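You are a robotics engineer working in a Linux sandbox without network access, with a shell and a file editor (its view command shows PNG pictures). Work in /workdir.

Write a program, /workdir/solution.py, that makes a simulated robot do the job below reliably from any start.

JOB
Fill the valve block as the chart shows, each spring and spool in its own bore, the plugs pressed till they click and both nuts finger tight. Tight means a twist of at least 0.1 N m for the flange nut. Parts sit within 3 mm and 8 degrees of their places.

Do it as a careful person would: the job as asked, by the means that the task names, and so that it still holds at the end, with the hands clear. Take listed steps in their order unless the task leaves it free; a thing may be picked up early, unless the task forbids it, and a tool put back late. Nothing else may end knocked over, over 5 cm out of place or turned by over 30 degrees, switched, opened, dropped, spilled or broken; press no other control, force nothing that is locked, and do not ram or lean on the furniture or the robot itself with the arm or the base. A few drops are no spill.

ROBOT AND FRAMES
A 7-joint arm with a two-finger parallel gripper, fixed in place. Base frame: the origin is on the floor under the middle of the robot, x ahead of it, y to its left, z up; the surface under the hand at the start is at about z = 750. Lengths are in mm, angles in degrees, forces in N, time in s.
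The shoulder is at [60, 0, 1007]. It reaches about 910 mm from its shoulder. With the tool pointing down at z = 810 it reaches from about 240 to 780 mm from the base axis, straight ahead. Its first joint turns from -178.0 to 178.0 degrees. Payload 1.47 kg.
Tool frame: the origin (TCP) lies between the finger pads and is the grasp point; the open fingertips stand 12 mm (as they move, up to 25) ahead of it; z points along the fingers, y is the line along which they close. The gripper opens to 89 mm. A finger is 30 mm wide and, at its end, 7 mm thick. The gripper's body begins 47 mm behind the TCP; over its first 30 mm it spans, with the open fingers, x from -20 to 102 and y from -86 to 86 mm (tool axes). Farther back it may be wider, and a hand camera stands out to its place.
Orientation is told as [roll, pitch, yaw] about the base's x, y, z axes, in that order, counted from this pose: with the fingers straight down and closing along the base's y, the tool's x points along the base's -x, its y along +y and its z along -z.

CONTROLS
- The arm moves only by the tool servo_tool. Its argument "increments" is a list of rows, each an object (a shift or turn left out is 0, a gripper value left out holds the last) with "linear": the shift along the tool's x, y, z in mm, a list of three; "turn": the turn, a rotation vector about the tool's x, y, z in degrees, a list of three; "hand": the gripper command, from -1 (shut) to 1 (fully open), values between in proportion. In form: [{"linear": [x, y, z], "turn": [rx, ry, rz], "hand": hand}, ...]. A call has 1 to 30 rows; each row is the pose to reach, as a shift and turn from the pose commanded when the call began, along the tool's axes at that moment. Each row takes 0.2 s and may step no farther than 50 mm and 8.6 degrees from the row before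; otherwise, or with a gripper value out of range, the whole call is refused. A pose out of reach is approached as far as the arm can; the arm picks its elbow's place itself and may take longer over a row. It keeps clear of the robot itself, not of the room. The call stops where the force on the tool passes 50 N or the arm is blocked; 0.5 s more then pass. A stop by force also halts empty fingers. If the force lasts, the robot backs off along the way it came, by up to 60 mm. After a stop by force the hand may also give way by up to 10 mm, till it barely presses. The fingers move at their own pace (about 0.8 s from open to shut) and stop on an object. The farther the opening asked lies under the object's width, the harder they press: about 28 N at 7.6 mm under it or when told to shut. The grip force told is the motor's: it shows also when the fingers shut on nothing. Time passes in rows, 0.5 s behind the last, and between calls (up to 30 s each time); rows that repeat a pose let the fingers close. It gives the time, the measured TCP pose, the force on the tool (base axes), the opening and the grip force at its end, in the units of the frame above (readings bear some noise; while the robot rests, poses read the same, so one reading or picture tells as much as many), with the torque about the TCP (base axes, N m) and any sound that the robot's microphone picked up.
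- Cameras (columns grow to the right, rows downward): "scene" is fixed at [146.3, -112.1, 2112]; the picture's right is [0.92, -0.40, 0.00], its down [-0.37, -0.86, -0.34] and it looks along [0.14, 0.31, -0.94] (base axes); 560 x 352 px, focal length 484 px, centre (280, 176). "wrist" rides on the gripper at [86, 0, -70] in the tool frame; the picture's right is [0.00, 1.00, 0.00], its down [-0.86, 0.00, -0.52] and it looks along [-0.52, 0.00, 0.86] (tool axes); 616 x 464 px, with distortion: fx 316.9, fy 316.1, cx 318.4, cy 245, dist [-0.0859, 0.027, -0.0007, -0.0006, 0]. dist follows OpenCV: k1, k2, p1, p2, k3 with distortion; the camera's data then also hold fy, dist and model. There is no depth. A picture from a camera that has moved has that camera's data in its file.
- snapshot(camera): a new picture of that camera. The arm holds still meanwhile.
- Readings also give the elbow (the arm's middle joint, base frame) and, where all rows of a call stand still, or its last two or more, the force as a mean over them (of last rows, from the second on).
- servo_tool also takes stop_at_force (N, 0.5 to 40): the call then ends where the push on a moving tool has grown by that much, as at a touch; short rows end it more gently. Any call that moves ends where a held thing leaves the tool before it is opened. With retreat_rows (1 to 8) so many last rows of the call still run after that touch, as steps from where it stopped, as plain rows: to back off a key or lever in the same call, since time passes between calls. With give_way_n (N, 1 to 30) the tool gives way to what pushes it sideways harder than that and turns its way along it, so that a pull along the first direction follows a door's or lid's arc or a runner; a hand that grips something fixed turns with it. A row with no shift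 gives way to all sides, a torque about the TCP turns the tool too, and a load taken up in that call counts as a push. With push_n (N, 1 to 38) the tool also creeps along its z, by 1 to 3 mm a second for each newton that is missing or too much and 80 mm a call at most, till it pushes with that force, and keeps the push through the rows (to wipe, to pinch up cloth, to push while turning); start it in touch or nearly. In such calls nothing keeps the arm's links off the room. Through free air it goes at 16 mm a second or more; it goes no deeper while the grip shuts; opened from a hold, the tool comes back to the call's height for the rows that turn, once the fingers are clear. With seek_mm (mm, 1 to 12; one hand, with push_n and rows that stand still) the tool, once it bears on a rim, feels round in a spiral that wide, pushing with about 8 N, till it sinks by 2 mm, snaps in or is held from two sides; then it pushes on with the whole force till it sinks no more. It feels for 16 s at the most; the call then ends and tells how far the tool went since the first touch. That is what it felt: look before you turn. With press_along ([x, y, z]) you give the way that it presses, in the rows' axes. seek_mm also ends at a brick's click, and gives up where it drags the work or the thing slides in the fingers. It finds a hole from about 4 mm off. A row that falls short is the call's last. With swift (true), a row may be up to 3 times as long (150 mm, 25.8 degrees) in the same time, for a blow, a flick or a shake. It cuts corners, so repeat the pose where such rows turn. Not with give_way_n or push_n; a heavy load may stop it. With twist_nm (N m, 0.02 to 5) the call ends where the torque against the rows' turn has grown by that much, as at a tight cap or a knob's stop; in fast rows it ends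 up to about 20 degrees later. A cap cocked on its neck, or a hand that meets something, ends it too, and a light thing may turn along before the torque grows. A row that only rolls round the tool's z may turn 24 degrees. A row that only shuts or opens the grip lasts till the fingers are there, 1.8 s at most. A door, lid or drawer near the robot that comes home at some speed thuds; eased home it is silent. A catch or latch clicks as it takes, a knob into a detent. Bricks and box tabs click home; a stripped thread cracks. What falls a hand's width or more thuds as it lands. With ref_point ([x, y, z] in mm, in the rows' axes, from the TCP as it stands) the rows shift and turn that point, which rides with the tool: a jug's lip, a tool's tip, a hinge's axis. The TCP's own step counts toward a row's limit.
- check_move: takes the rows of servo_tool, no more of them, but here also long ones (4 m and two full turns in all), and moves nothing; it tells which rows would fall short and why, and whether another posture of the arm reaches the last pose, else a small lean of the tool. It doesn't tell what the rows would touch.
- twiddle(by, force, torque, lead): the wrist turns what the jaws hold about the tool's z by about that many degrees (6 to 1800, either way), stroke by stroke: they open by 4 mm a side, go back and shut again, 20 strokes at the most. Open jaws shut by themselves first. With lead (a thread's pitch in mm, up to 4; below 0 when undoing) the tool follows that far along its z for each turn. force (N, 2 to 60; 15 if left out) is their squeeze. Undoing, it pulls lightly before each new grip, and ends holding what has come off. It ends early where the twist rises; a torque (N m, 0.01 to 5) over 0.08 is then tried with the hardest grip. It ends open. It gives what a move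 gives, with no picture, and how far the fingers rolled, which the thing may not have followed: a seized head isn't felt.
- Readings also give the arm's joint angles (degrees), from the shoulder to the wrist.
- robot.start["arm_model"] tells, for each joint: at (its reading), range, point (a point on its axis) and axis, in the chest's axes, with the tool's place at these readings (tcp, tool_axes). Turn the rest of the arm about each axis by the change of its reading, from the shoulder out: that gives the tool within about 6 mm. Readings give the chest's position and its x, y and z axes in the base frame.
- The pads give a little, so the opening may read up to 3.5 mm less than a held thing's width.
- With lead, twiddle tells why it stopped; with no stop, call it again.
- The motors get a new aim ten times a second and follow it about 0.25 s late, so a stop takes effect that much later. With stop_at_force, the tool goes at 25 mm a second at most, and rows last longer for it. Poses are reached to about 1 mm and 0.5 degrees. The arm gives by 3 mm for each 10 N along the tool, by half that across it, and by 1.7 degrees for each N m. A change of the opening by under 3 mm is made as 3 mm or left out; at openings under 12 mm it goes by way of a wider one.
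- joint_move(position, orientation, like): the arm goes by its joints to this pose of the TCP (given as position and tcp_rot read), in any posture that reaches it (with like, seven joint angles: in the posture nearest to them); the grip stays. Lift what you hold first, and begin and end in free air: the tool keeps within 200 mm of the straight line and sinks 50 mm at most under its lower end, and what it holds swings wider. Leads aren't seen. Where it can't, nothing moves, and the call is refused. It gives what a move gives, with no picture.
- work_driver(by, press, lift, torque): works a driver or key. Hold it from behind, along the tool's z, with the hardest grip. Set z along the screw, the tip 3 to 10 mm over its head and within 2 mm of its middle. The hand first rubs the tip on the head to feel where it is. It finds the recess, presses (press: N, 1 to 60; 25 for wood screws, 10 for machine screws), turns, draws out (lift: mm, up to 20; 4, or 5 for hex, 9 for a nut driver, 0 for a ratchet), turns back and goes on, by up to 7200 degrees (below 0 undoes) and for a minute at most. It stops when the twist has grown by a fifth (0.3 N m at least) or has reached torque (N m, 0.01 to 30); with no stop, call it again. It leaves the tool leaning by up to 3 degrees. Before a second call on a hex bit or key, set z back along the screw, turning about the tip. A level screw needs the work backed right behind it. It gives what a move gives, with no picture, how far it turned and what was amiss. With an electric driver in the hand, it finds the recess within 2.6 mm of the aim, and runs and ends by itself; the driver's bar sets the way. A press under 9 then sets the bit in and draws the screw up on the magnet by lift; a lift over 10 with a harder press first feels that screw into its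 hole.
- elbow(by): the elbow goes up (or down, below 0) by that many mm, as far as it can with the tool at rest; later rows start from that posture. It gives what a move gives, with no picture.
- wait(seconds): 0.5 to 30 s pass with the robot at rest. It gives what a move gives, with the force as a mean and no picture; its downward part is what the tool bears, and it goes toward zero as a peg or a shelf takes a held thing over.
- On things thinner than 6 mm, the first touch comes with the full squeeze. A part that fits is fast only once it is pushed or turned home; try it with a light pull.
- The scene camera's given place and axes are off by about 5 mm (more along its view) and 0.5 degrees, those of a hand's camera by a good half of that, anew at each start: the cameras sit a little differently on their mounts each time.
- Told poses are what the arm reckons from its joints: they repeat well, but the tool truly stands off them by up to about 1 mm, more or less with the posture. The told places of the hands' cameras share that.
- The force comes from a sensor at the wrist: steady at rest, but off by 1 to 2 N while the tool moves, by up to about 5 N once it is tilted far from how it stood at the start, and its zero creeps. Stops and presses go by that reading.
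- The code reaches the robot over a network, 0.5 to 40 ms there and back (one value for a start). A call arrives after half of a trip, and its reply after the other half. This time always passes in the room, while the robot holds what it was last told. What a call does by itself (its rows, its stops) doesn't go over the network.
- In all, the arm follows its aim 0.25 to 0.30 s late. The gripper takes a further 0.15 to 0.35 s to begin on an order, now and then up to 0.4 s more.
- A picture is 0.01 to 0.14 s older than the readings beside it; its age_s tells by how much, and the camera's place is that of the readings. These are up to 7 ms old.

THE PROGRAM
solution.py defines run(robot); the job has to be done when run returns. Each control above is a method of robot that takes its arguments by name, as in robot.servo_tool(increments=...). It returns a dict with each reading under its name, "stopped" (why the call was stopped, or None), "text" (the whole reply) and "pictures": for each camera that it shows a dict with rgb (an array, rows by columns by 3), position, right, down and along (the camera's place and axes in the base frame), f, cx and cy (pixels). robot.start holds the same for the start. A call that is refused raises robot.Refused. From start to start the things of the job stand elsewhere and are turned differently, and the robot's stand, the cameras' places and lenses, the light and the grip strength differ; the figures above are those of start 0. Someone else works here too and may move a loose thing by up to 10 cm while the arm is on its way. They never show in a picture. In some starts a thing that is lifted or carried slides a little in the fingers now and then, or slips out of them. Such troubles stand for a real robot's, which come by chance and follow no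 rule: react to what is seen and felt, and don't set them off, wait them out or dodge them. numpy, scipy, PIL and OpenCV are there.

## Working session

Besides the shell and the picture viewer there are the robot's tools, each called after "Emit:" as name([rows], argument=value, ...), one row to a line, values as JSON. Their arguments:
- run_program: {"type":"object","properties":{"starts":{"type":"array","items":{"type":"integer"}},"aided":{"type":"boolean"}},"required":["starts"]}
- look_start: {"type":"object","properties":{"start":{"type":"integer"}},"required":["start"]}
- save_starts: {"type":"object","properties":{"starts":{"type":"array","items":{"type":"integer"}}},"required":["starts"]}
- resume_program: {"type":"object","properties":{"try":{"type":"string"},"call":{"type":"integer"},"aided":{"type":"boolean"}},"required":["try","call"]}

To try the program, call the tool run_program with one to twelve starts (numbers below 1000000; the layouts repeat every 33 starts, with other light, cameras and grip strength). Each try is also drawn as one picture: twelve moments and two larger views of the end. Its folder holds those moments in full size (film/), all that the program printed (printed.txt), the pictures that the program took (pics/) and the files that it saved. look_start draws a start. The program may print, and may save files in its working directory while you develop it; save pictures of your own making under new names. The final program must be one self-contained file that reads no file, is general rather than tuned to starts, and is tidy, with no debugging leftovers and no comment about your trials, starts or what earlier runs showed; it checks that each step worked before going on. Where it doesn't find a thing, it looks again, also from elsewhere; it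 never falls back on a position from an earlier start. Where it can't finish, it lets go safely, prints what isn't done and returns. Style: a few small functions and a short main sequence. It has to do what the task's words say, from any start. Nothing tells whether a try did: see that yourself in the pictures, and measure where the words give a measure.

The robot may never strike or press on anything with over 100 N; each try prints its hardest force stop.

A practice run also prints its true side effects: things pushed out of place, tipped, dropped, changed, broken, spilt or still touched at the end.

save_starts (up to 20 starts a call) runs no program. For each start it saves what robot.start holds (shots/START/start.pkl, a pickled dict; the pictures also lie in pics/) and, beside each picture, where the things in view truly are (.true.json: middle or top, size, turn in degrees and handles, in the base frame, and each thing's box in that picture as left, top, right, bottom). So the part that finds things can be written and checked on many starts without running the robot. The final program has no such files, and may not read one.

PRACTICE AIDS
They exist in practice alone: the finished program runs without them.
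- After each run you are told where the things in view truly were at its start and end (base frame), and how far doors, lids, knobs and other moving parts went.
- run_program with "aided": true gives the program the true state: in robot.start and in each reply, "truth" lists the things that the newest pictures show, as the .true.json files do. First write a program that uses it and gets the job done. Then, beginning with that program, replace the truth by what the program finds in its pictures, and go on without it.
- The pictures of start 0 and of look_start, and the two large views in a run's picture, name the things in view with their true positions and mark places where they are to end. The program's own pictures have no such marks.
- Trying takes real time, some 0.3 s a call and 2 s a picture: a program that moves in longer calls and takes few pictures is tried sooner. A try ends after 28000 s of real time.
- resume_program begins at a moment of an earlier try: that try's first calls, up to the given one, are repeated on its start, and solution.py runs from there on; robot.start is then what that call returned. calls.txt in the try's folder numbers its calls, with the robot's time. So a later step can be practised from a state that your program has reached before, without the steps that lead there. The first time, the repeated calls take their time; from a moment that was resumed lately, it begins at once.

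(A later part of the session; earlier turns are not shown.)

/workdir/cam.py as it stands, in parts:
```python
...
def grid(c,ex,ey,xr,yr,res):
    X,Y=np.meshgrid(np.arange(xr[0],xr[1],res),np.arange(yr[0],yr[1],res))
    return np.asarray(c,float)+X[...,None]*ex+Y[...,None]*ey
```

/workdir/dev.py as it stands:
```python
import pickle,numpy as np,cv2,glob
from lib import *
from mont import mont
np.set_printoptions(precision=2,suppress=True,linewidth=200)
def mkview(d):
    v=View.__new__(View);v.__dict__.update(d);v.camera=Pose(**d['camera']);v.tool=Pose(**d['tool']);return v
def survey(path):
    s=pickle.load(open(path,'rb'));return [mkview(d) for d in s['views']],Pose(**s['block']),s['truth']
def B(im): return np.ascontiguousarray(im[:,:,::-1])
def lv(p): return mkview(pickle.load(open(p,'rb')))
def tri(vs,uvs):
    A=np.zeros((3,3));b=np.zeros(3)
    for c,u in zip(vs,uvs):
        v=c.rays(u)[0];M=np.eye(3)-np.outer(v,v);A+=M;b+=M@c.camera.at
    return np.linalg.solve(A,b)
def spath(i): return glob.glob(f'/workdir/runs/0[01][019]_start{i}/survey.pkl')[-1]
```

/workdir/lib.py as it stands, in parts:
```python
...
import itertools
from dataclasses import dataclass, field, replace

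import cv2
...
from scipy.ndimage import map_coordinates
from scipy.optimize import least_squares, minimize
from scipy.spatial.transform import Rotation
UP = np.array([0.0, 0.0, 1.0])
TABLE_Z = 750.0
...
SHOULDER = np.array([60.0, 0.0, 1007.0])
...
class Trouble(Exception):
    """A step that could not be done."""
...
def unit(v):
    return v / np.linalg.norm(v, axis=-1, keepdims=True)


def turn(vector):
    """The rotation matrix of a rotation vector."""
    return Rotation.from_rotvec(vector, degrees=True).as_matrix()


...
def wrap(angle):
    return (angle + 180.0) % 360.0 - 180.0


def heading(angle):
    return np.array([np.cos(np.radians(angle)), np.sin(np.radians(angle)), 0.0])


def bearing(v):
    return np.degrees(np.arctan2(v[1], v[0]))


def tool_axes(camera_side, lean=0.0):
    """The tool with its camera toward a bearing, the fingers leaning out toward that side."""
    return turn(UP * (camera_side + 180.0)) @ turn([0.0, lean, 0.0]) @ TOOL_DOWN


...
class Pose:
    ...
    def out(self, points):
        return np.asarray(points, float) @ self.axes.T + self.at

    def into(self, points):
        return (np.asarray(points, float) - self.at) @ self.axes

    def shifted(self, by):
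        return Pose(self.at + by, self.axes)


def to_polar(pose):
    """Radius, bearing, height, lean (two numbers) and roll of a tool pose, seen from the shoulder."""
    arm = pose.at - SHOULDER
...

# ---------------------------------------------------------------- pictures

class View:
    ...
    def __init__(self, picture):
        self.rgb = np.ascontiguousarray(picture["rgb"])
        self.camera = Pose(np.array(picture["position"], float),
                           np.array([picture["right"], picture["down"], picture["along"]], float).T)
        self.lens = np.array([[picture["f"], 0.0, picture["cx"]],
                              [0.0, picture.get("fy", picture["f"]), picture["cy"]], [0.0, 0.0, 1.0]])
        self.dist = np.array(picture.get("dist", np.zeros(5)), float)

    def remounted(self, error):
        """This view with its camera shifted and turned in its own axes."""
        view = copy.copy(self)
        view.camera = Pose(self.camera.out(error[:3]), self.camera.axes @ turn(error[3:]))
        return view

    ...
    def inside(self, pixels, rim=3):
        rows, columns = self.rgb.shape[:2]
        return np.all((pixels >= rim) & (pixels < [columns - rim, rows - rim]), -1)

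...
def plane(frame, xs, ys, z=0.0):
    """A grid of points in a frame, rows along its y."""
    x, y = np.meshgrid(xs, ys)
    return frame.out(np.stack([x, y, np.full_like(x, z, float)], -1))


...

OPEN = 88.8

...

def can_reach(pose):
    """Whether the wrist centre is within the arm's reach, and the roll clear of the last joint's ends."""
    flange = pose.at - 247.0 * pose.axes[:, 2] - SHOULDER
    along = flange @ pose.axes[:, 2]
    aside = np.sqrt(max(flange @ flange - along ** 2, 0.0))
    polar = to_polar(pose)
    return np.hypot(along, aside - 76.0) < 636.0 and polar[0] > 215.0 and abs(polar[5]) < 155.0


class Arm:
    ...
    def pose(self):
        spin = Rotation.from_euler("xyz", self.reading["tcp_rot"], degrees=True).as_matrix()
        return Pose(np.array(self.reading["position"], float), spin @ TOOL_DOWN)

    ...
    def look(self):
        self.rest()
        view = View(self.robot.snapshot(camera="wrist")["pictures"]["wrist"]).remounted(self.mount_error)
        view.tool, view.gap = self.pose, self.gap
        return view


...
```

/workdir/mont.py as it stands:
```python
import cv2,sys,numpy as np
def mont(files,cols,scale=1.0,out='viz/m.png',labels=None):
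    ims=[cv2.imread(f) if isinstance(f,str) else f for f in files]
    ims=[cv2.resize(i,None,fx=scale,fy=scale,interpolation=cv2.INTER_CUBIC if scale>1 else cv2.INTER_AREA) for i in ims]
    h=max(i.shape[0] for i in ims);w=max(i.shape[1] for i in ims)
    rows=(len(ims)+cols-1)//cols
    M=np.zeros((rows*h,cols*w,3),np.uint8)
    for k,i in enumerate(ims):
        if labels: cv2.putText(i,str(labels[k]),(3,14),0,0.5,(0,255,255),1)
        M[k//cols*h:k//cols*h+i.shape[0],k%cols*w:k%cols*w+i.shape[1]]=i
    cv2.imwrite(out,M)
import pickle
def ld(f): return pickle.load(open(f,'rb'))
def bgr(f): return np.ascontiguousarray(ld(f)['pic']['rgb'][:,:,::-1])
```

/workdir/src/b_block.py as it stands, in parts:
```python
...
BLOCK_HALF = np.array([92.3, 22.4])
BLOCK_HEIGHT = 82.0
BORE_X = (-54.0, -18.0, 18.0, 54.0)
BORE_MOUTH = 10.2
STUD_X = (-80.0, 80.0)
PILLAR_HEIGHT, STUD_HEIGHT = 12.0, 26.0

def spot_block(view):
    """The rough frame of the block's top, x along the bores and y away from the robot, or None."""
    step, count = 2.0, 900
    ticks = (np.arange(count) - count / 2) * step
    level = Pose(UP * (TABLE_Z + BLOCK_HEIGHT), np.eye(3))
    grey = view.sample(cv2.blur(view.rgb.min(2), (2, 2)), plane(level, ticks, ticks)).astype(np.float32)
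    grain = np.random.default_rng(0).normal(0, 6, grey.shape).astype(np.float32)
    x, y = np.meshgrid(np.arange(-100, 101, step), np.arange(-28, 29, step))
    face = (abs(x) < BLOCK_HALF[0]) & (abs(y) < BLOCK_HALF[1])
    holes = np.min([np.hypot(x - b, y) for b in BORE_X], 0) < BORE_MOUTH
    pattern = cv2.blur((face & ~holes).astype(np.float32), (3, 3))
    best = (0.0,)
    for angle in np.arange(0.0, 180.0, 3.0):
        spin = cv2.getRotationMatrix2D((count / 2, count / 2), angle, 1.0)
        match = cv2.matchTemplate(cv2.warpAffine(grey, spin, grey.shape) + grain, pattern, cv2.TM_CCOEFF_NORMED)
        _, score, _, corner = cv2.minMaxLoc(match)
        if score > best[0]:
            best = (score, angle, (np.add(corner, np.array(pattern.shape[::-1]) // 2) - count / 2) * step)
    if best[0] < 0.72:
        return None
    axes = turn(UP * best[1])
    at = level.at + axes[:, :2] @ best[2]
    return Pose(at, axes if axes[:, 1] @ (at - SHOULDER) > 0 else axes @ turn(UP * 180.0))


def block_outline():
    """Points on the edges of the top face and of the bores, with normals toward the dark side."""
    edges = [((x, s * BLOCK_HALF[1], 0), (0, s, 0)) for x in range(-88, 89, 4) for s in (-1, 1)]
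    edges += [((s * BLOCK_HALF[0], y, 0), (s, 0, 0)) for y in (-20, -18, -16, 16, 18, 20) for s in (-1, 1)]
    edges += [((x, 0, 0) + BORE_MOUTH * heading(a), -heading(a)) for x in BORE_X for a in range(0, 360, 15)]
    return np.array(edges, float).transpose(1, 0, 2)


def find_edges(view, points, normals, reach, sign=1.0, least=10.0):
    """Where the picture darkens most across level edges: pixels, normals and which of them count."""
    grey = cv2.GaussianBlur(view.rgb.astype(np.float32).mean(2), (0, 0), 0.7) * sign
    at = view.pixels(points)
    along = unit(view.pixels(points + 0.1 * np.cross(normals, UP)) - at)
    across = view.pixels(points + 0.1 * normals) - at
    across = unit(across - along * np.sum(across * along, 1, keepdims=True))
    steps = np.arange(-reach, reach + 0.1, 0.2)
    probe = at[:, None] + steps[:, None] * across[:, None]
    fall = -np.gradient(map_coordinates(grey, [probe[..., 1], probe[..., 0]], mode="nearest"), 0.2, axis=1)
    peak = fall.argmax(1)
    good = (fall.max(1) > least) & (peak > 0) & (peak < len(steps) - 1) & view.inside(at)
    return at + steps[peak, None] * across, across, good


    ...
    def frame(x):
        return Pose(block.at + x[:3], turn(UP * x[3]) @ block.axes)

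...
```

View /workdir/viz/m.png

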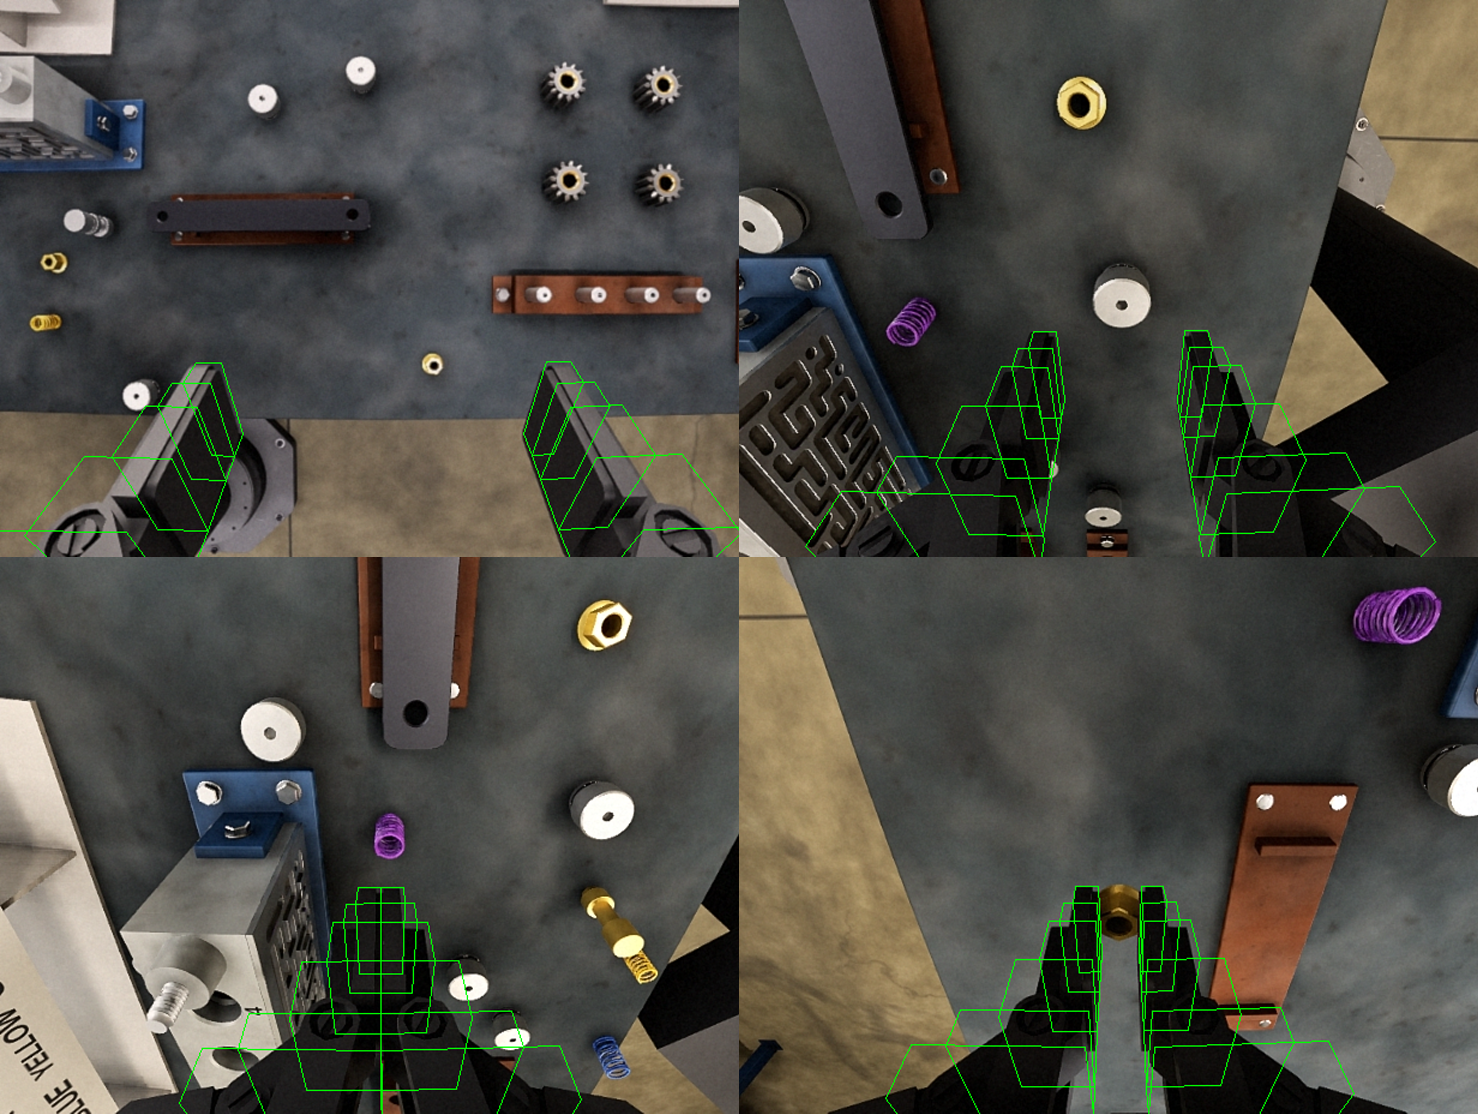

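```bash
cd /workdir && python - <<'EOF'
s=open('src/a_geom.py').read()
s=s.replace("from dataclasses import dataclass, field, replace\n","from dataclasses import dataclass, replace\nfrom functools import cached_property, lru_cache\n")
s=s.replace("from scipy.optimize import least_squares, minimize","from scipy.optimize import least_squares")
i=s.index("# ---------------------------------------------------------------- pictures")
geom=s[:i]
geom=geom.replace('''def heading(angle):
    return np.array([np.cos(np.radians(angle)), np.sin(np.radians(angle)), 0.0])
''','''def heading(angle):
    angle = np.radians(angle)
    return np.stack([np.cos(angle), np.sin(angle), 0.0 * angle], -1)
''')
geom=geom.replace('''def tool_axes(''','''def grid(*ticks):
    return np.array(list(itertools.product(*ticks)), float)


def ramp(value, low, high):
    return np.clip((value - low) / (high - low), 0.0, 1.0)


def tool_axes(''')
geom=geom.replace('''        return Pose(self.at + by, self.axes)
''','''        return Pose(self.at + by, self.axes)

    def turned(self, by):
        return Pose(self.at, turn(by) @ self.axes)
''')
open('src/a_geom.py','w').write(geom.rstrip()+'\n')
EOF
cat > src/a_hand.py <<'EOF'


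# ---------------------------------------------------------------- the hand's shape

OPEN = 88.8
PAD_HALF = 15.0
FINGER_STEPS = ((0, 8, 7), (8, 16, 10), (16, 30, 13), (30, 46, 19), (46, 64, 30))


def tip_ahead(gap):
    """How far the fingertips stand ahead of the TCP at this opening."""
    return np.interp(gap, [0, 14, 22, 31, 44, 67, 89], [24.3, 24.8, 24.7, 24.4, 23.2, 19.3, 11.9])


def finger_boxes(gap):
    """The fingers as ranges along the tool's axes."""
    tip = tip_ahead(gap)
    return [((-PAD_HALF, PAD_HALF), (side * gap / 2, side * (gap / 2 + thick)), (tip - far, tip - near))
            for near, far, thick in FINGER_STEPS for side in (-1, 1)]


@lru_cache
def hand_points(gap):
    """Points on the skin of the fingers, the palm, the camera and the wrist, in the tool frame."""
    palm = max(gap / 2 + 45.0, 55.0)
    body = [((-23, 23), (-palm, palm), (-77, tip_ahead(gap) - 62)), ((-43, 43), (-palm, palm), (-160, -77)),
            ((55, 108), (-45, 45), (-77, -45)), ((43, 128), (-45, 45), (-160, -77)),
            ((-55, 55), (-55, 55), (-300, -160))]
    points = []
    for box, spacing in [(b, 4.0) for b in finger_boxes(gap)] + [(b, 9.0) for b in body]:
        solid = grid(*[np.linspace(a, b, int(abs(b - a) / spacing) + 2) for a, b in box])
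        points.append(solid[np.any((solid == solid.min(0)) | (solid == solid.max(0)), 1)])
    return np.vstack(points)
EOF
cat > src/a_view.py <<'EOF'


# ---------------------------------------------------------------- pictures

HUES = {"purple": (282, 30, 0.3), "blue": (224, 14, 0.45), "green": (136, 32, 0.3),
        "yellow": (48, 20, 0.2), "red": (1, 13, 0.45)}


class View:
    """A picture with its camera and, for the wrist's, the tool's pose and opening."""

    def __init__(self, picture, tool=None, gap=None):
        self.rgb, self.tool, self.gap = np.ascontiguousarray(picture["rgb"]), tool, gap
        self.camera = Pose(np.array(picture["position"], float),
                           np.array([picture["right"], picture["down"], picture["along"]], float).T)
        self.lens = np.array([[picture["f"], 0.0, picture["cx"]],
                              [0.0, picture.get("fy", picture["f"]), picture["cy"]], [0.0, 0.0, 1.0]])
        self.dist = np.array(picture.get("dist", np.zeros(5)), float)

    def remounted(self, error):
        """This view with its camera shifted and turned in its own axes."""
        view = copy.copy(self)
        view.camera = Pose(self.camera.out(error[:3]), self.camera.axes @ turn(error[3:]))
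        return view

    def pixels(self, points):
        q = self.camera.into(points)
        depth = np.maximum(q[..., 2], 1e-3)
        x, y = np.clip(q[..., 0] / depth, -3, 3), np.clip(q[..., 1] / depth, -3, 3)
        k1, k2, p1, p2, k3 = self.dist
        r2 = x * x + y * y
        gain = 1 + r2 * (k1 + r2 * (k2 + r2 * k3))
        u = x * gain + 2 * p1 * x * y + p2 * (r2 + 2 * x * x)
        v = y * gain + 2 * p2 * x * y + p1 * (r2 + 2 * y * y)
        return np.stack([self.lens[0, 0] * u + self.lens[0, 2], self.lens[1, 1] * v + self.lens[1, 2]], -1)

    def sample(self, image, points):
        """An image of this view's size, read where a table of points appears."""
        return cv2.remap(image, self.pixels(points).astype(np.float32), None, cv2.INTER_LINEAR)

    def mask(self, solids):
        """The pixels that convex solids, each given by its corners, cover."""
        mask = np.zeros(self.rgb.shape[:2], np.uint8)
        for corners in solids:
            cv2.fillConvexPoly(mask, cv2.convexHull((self.pixels(corners) * 8).astype(np.int32)), 1, shift=3)
        return mask

    @cached_property
    def clear(self):
        """One where the fingers don't hide the room, else zero."""
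        fingers = self.mask([self.tool.out(grid(*box)) for box in finger_boxes(self.gap)])
        return 1 - cv2.dilate(fingers, np.ones((3, 3))).astype(np.float32)

    @cached_property
    def edges(self):
        """Each pixel's edge as a vector at twice its angle, about one long whatever its contrast."""
        smooth = cv2.GaussianBlur(self.rgb.astype(np.float32), (0, 0), 0.8)
        dy, dx = np.gradient(smooth, axis=(0, 1))
        xx, yy, xy = (dx * dx).sum(2), (dy * dy).sum(2), (dx * dy).sum(2)
        level = 2.5 * cv2.GaussianBlur(xx + yy, (0, 0), 2.0) + 4.0 * np.median(xx + yy)
        return np.dstack([xx - yy, 2 * xy]) * (self.clear / level)[..., None]

    @cached_property
    def colours(self):
        """How much each pixel looks like each of the parts' colours, from zero to one."""
        smooth = cv2.GaussianBlur(self.rgb, (0, 0), 0.8)
        hue, purity, light = cv2.split(cv2.cvtColor(smooth.astype(np.float32), cv2.COLOR_RGB2HSV))
        around = cv2.medianBlur(smooth.max(2), 81) + 1.0
        maps = {name: ramp(abs(wrap(hue - middle)), spread, 0.6 * spread) * ramp(purity, least, least + 0.2)
                * ramp(light, 20, 40) for name, (middle, spread, least) in HUES.items()}
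        maps["white"] = ramp(purity, 0.25, 0.15) * ramp(light / np.minimum(around, 130.0), 1.15, 1.5)
        maps["black"] = ramp(purity * light, 40, 25) * ramp(light / around, 1.0, 0.6)
        return {name: (image * self.clear).astype(np.float32) for name, image in maps.items()}


def plane(frame, xs, ys, z=0.0):
    """A grid of points in a frame, rows along its y."""
    x, y = np.meshgrid(xs, ys)
    return frame.out(np.stack([x, y, np.full_like(x, z, float)], -1))


def match_pattern(image, pattern, angles):
    """The best score of a pattern in an image, with its angle and its middle's column and row."""
    grain = np.random.default_rng(0).normal(0, 6, image.shape).astype(np.float32)
    best = (-1.0, 0.0, None)
    for angle in angles:
        spin = cv2.getRotationMatrix2D((image.shape[1] / 2, image.shape[0] / 2), angle, 1.0)
        spun = cv2.warpAffine(image.astype(np.float32), spin, image.shape[::-1]) + grain
        _, score, _, corner = cv2.minMaxLoc(cv2.matchTemplate(spun, pattern, cv2.TM_CCOEFF_NORMED))
        if score > best[0]:
            middle = np.add(corner, (np.array(pattern.shape[::-1]) - 1) / 2)
            best = (score, angle, cv2.invertAffineTransform(spin) @ [*middle, 1.0])
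    return best
EOF
python - <<'EOF'
s=open('/workdir/src/b_block.py').read()
i=s.index("def spot_block");j=s.index("def block_outline")
s=s[:i]+'''def spot_block(view):
    """The rough frame of the block's top, x along the bores and y away from the robot, or None."""
    ticks = np.arange(-900.0, 900.0, 2.0)
    level = Pose(UP * (TABLE_Z + BLOCK_HEIGHT), np.eye(3))
    grey = view.sample(cv2.blur(view.rgb.min(2), (2, 2)), plane(level, ticks, ticks))
    x, y = np.meshgrid(np.arange(-100, 101, 2.0), np.arange(-28, 29, 2.0))
    face = (abs(x) < BLOCK_HALF[0]) & (abs(y) < BLOCK_HALF[1])
    holes = np.min([np.hypot(x - b, y) for b in BORE_X], 0) < BORE_MOUTH
    pattern = cv2.blur((face & ~holes).astype(np.float32), (3, 3))
    score, angle, middle = match_pattern(grey, pattern, np.arange(0.0, 180.0, 3.0))
    if score < 0.72:
        return None
    block = Pose(level.out([*(ticks[0] + 2.0 * middle), 0.0]), turn(UP * angle))
    return block if block.axes[:, 1] @ (block.at - SHOULDER) > 0 else block.turned(UP * 180.0)


'''+s[j:]
s=s.replace("good = (fall.max(1) > least) & (peak > 0) & (peak < len(steps) - 1) & view.inside(at)","good = (fall.max(1) > 10.0) & (peak > 0) & (peak < len(steps) - 1)\n    good &= view.sample(view.clear, points[None])[0] > 0.99")
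s=s.replace("def find_edges(view, points, normals, reach, sign=1.0, least=10.0):","def find_edges(view, points, normals, reach):").replace(", 0.7) * sign",", 0.7)")
open('/workdir/src/b_block.py','w').write("\n\n"+s.strip()+"\n")
s=open('/workdir/src/c_arm.py').read()
i=s.index("OPEN = 88.8");j=s.index("def can_reach")
s=s[:i]+s[j:]
s=s.replace('''        view = View(self.robot.snapshot(camera="wrist")["pictures"]["wrist"]).remounted(self.mount_error)
        view.tool, view.gap = self.pose, self.gap
        return view
''','''        picture = self.robot.snapshot(camera="wrist")["pictures"]["wrist"]
        return View(picture, self.pose, self.gap).remounted(self.mount_error)
''')
open('/workdir/src/c_arm.py','w').write("\n\n"+s.strip()+"\n")
EOF
cat > src/d_parts.py <<'EOF'


# ---------------------------------------------------------------- the parts

RING = heading(np.arange(0.0, 360.0, 15.0))


@dataclass(frozen=True)
class Round:
    """A kind of turned part: the length and diameter of each step, from its lower end up."""
    name: str
    colour: str
    steps: tuple
    hole: float = 0.0

    @cached_property
    def sections(self):
        """Each step's lower end, upper end and radius, counted from the part's middle."""
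        lengths, diameters = np.array(self.steps, float).T
        ends = np.cumsum(lengths) - lengths.sum() / 2
        return np.c_[ends - lengths, ends, diameters / 2]

    @property
    def length(self):
        return 2 * self.sections[-1, 1]

    @property
    def width(self):
        """The diameter by which it is held."""
        return self.steps[-1][1]

    @cached_property
    def solids(self):
        return [np.vstack([r * RING + low * UP, r * RING + high * UP]) for low, high, r in self.sections]

    def outline(self, eye):
        """The points of its edges that an eye sees, and the piece of edge that each stands for."""
        side, around = unit(np.cross(UP, eye + 1e-6)), np.cross(UP, RING) * 2 * np.pi / len(RING)
        rims = [(z, r) for low, high, r in self.sections for z in (low, high)]
        rims += [(z, self.hole / 2) for z in (-self.length / 2, self.length / 2) if self.hole]
        points, pieces = [r * RING + z * UP for z, r in rims], [r * around for z, r in rims]
        for (low, high, r), sign in itertools.product(self.sections, (-1, 1)):
            ticks = np.linspace(low, high, 2 * int((high - low) / 2.5) + 3)[1::2]
            points.append(sign * r * side + np.outer(ticks, UP))
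            pieces.append(np.tile(UP * (high - low) / len(ticks), (len(ticks), 1)))
        points, pieces = np.vstack(points), np.vstack(pieces)
        sight = points[:, None] + np.geomspace(0.3, 45.0, 16)[:, None] * unit(eye - points)[:, None]
        radius = np.interp(sight[..., 2], self.sections[:, :2].ravel(), self.sections[:, 2].repeat(2), 0, 0)
        seen = np.all(np.hypot(sight[..., 0], sight[..., 1]) > radius - 0.1, 1)
        return points[seen], pieces[seen]


class Bar:
    """The retaining bar, its x along its length."""
    name, colour, length, width, span, hole = "retaining bar", None, 5.0, 26.0, 188.0, 11.0
    solids = [grid((-span / 2, span / 2), (-width / 2, width / 2), (-length / 2, length / 2))]

    def outline(self, eye):
        edges = [((x, y, 0), (4, 0, 0)) for x in range(-88, 89, 8) for y in (-self.width / 2, self.width / 2)]
        edges += [((x, y, 0), (0, 6, 0)) for x in (-self.span / 2, self.span / 2) for y in range(-6, 7, 3)]
        edges += [((x, 0, 0) + self.hole / 2 * way, np.cross(UP, way) * 3) for x in STUD_X for way in RING]
        points, pieces = np.array(edges, float).transpose(1, 0, 2)
        return points + UP * self.length / 2 * np.sign(eye[2]), pieces


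def spring(colour, diameter, length):
    return Round(colour + " spring", colour, ((length, diameter),), diameter - 3.0)


def spool(name, colour, diameter, lengths):
    """A spool from the lengths of its nose and then of its lands and grooves in turn."""
    return Round(name + " spool", colour, tuple(zip(lengths, itertools.cycle((diameter - 5.0, diameter)))))


# What the chart shows for bores 1 to 4.
SPRINGS = (spring("purple", 13.6, 22), spring("blue", 16.8, 26), spring("yellow", 12.0, 20), spring("green", 15.2, 24))
SPOOLS = (spool("gold", "yellow", 14.4, (5, 8.5, 16.5, 13)), spool("silver", "white", 17.6, (5, 6, 8, 4.7, 4.3, 11)),
          spool("red", "red", 12.8, (5, 9, 17.4, 13.6)), spool("black", "black", 16.0, (5, 6.5, 8.5, 4.7, 4.8, 11.5)))
PLUG = Round("bore plug", "white", ((8, 20), (12, 24)), 4.5)
NUT = Round("flange nut", "yellow", ((2, 17), (9, 13.6)), 7.5)
BAR = Bar()


@dataclass(eq=False)
class Part:
    """A part somewhere, its pose's z toward the end that belongs on top."""
    kind: object
    pose: Pose
    score: float = 0.0

    @property
    def axis(self):
        return self.pose.axes[:, 2]

    @property
    def solids(self):
        return [self.pose.out(solid) for solid in self.kind.solids]

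    @property
    def points(self):
        return np.vstack(self.solids)
EOF
cat > src/e_bench.py <<'EOF'


# ---------------------------------------------------------------- the bench as a map of heights

# The station's boxes in the block's frame: middle, half size and height over the bench.
FIXTURES = [(0, 0, 118, 31, 6), (0, 0, *BLOCK_HALF, BLOCK_HEIGHT), (0, 0, 98, 16, 38),
            (-220, -75, 100, 16, 4), (-220, -75, 84, 16, 20), (-220, -150, 100, 16, 4), (-220, -150, 84, 16, 10),
            (225, -75, 80, 22.5, 3), (165, -75, 3, 18, 12), (285, -75, 3, 18, 12)]
# Its bolt heads, pillars and studs: middle, radius and height.
POSTS = ([(x, y, 6, 11) for x in (-106, 106) for y in (-21, 21)] + [(x, 0, 5, 32) for x in (-98, 98)]
         + [(x, y, 5, 8) for x in (-312, -128) for y in (-75, -150)]
         + [(x, 0, 11, BLOCK_HEIGHT + PILLAR_HEIGHT) for x in STUD_X]
         + [(x, 0, 4, BLOCK_HEIGHT + STUD_HEIGHT) for x in STUD_X])
BENCH_FRONT = -250.0
MAP_X, MAP_Y = np.arange(-700.0, 700.0), np.arange(-320.0, 480.0)


def disc(radius):
    return cv2.getStructuringElement(cv2.MORPH_ELLIPSE, (2 * radius + 1, 2 * radius + 1))


class Relief:
    """The height of the highest thing over each square millimetre round the block."""

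    def __init__(self, block, heights=None):
        self.block = block
        self.heights = np.full((len(MAP_Y), len(MAP_X)), TABLE_Z, np.float32) if heights is None else heights

    def cells(self, points):
        return np.rint(self.block.into(points)[..., :2] - [MAP_X[0], MAP_Y[0]]).astype(np.int32)

    def under(self, points):
        cells = self.cells(points)
        return self.heights[cells[..., 1].clip(0, len(MAP_Y) - 1), cells[..., 0].clip(0, len(MAP_X) - 1)]

    def headroom(self, points):
        return np.min(points[..., 2] - self.under(points), -1)

    def plus(self, solids):
        """This relief with convex solids added, each given by its corners."""
        heights = self.heights.copy()
        for corners in solids:
            top = cv2.fillConvexPoly(np.zeros_like(heights), cv2.convexHull(self.cells(corners)), corners[:, 2].max())
            np.maximum(heights, top, out=heights)
        return Relief(self.block, heights)

    def widened(self, by):
        return Relief(self.block, cv2.dilate(self.heights, disc(by)))

    def hides(self, points, eye):
        sight = points[:, None] + np.geomspace(6.0, 120.0, 14)[:, None] * unit(eye - points)[:, None]
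        return self.headroom(sight) < -2.0


def station_relief(block):
    foot = block.shifted(UP * (TABLE_Z - block.at[2]))
    boxes = [grid((x - dx, x + dx), (y - dy, y + dy), [h]) for x, y, dx, dy, h in FIXTURES]
    posts = [r * RING + [x, y, h] for x, y, r, h in POSTS]
    return Relief(block).plus([foot.out(corners) for corners in boxes + posts])


def mosaic(views, block, images, height):
    """The least that any view's image shows over each cell of the map, at a height over the bench."""
    points = plane(block, MAP_X[::2], MAP_Y[::2], height - BLOCK_HEIGHT)
    layers = [np.where(view.sample(view.clear, points) > 0.99, view.sample(image, points), np.inf)
              for view, image in zip(views, images)]
    return np.nan_to_num(np.min(layers, 0), posinf=0.0).astype(np.float32)


def chart_solids(views, block):
    """The chart's stand and leaning board, found by the bright strip along its front."""
    bright = mosaic(views, block, [cv2.morphologyEx(v.rgb.min(2), cv2.MORPH_CLOSE, disc(6)) for v in views], 3.0)
    x, y = np.meshgrid(np.arange(-240, 241, 2.0), np.arange(-30, 31, 2.0))
    strip = ((abs(x) < 210) & (y > 0)).astype(np.float32)
    score, angle, middle = match_pattern(bright, strip, np.arange(-40.0, 40.0))
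    if score < 0.7:
        raise Trouble("the chart's stand was not found")
    front = Pose(block.out([*(2.0 * middle + [MAP_X[0], MAP_Y[0]]), -BLOCK_HEIGHT]), block.axes @ turn(UP * angle))
    return [front.out(grid((-213, 213), (y - 3, 200), [min(62 + 1.73 * y, 318)])) for y in range(0, 156, 5)]


def clutter_solids(views, known):
    """Generous prisms round whatever else stands on the bench; big white things are taken to be tall."""
    odd = [np.max([image for name, image in v.colours.items() if name != "black"] + [v.rgb.min(2) > 150], 0) for v in views]
    spots = cv2.resize(mosaic(views, known.block, odd, 10.0), known.heights.shape[::-1]) > 0.4
    spots &= (known.widened(14).heights == TABLE_Z) & (MAP_Y > BENCH_FRONT + 15)[:, None]
    spots = cv2.morphologyEx(spots.astype(np.uint8), cv2.MORPH_OPEN, disc(2))
    solids = []
    for line in cv2.findContours(cv2.dilate(spots, disc(4)), cv2.RETR_EXTERNAL, cv2.CHAIN_APPROX_SIMPLE)[0]:
        corners = line[:, 0] + [MAP_X[0], MAP_Y[0]]
        height = 320.0 if cv2.contourArea(line) > 5000 and corners[:, 1].mean() > 100 else 45.0
        solids.append(known.block.out(np.c_[corners, np.full(len(corners), height - BLOCK_HEIGHT)]))
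    return solids
EOF
cat > build.sh <<'EOF'
#!/bin/bash
cd /workdir; cat src/a_geom.py src/a_hand.py src/a_view.py src/b_*.py src/c_*.py src/d_*.py src/e_*.py src/f_*.py src/g_*.py src/h_*.py 2>/dev/null > lib.py
EOF
chmod +x build.sh; ./build.sh
cat > t5.py <<'EOF'
from dev import *
import time
ims=[]
for i in range(0,33,3):
    vs,b,T=survey(spath(i));t0=time.time()
    R=station_relief(b);ch=chart_solids(vs[4:],b);R=R.plus(ch);cl=clutter_solids(vs[4:],R);R=R.plus(cl)
    c=[t for t in T if t['name']=='valve chart']
    if c: print(i,time.time()-t0,(ch[0].mean(0)-c[0]['centre'])[:2],wrap(bearing(ch[0][2]-ch[0][0])-c[0]['yaw']))
    ims.append(cv2.applyColorMap((np.sqrt(R.heights[::-1]-750)*14).astype(np.uint8),cv2.COLORMAP_JET))
mont(ims,3,0.36)
EOF
python t5.py
```

```text
0 1.2688322067260742 [3.06 0.21] 0.038115730738184084
3 1.0495240688323975 [3.1  1.11] 0.0002477777734952724
6 1.0680358409881592 [3.75 1.08] 0.10304750580911559
9 1.030693531036377 [2.66 3.85] 0.12097948800945346
12 1.1958506107330322 [3.94 0.81] -0.06299962862556185
15 1.088526725769043 [ 3.29 -0.47] -0.08074015910204935
18 1.377699613571167 [1.32 3.09] 0.0876040876723323
21 1.2854161262512207 [3.27 2.66] -0.04387240739109188
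24 1.346036434173584 [1.9  2.48] -0.03638542894552188
27 1.3501207828521729 [ 3.77 -1.67] -0.029039909710547818
30 1.257887601852417 [2.2  1.68] 0.07345240915282147
```

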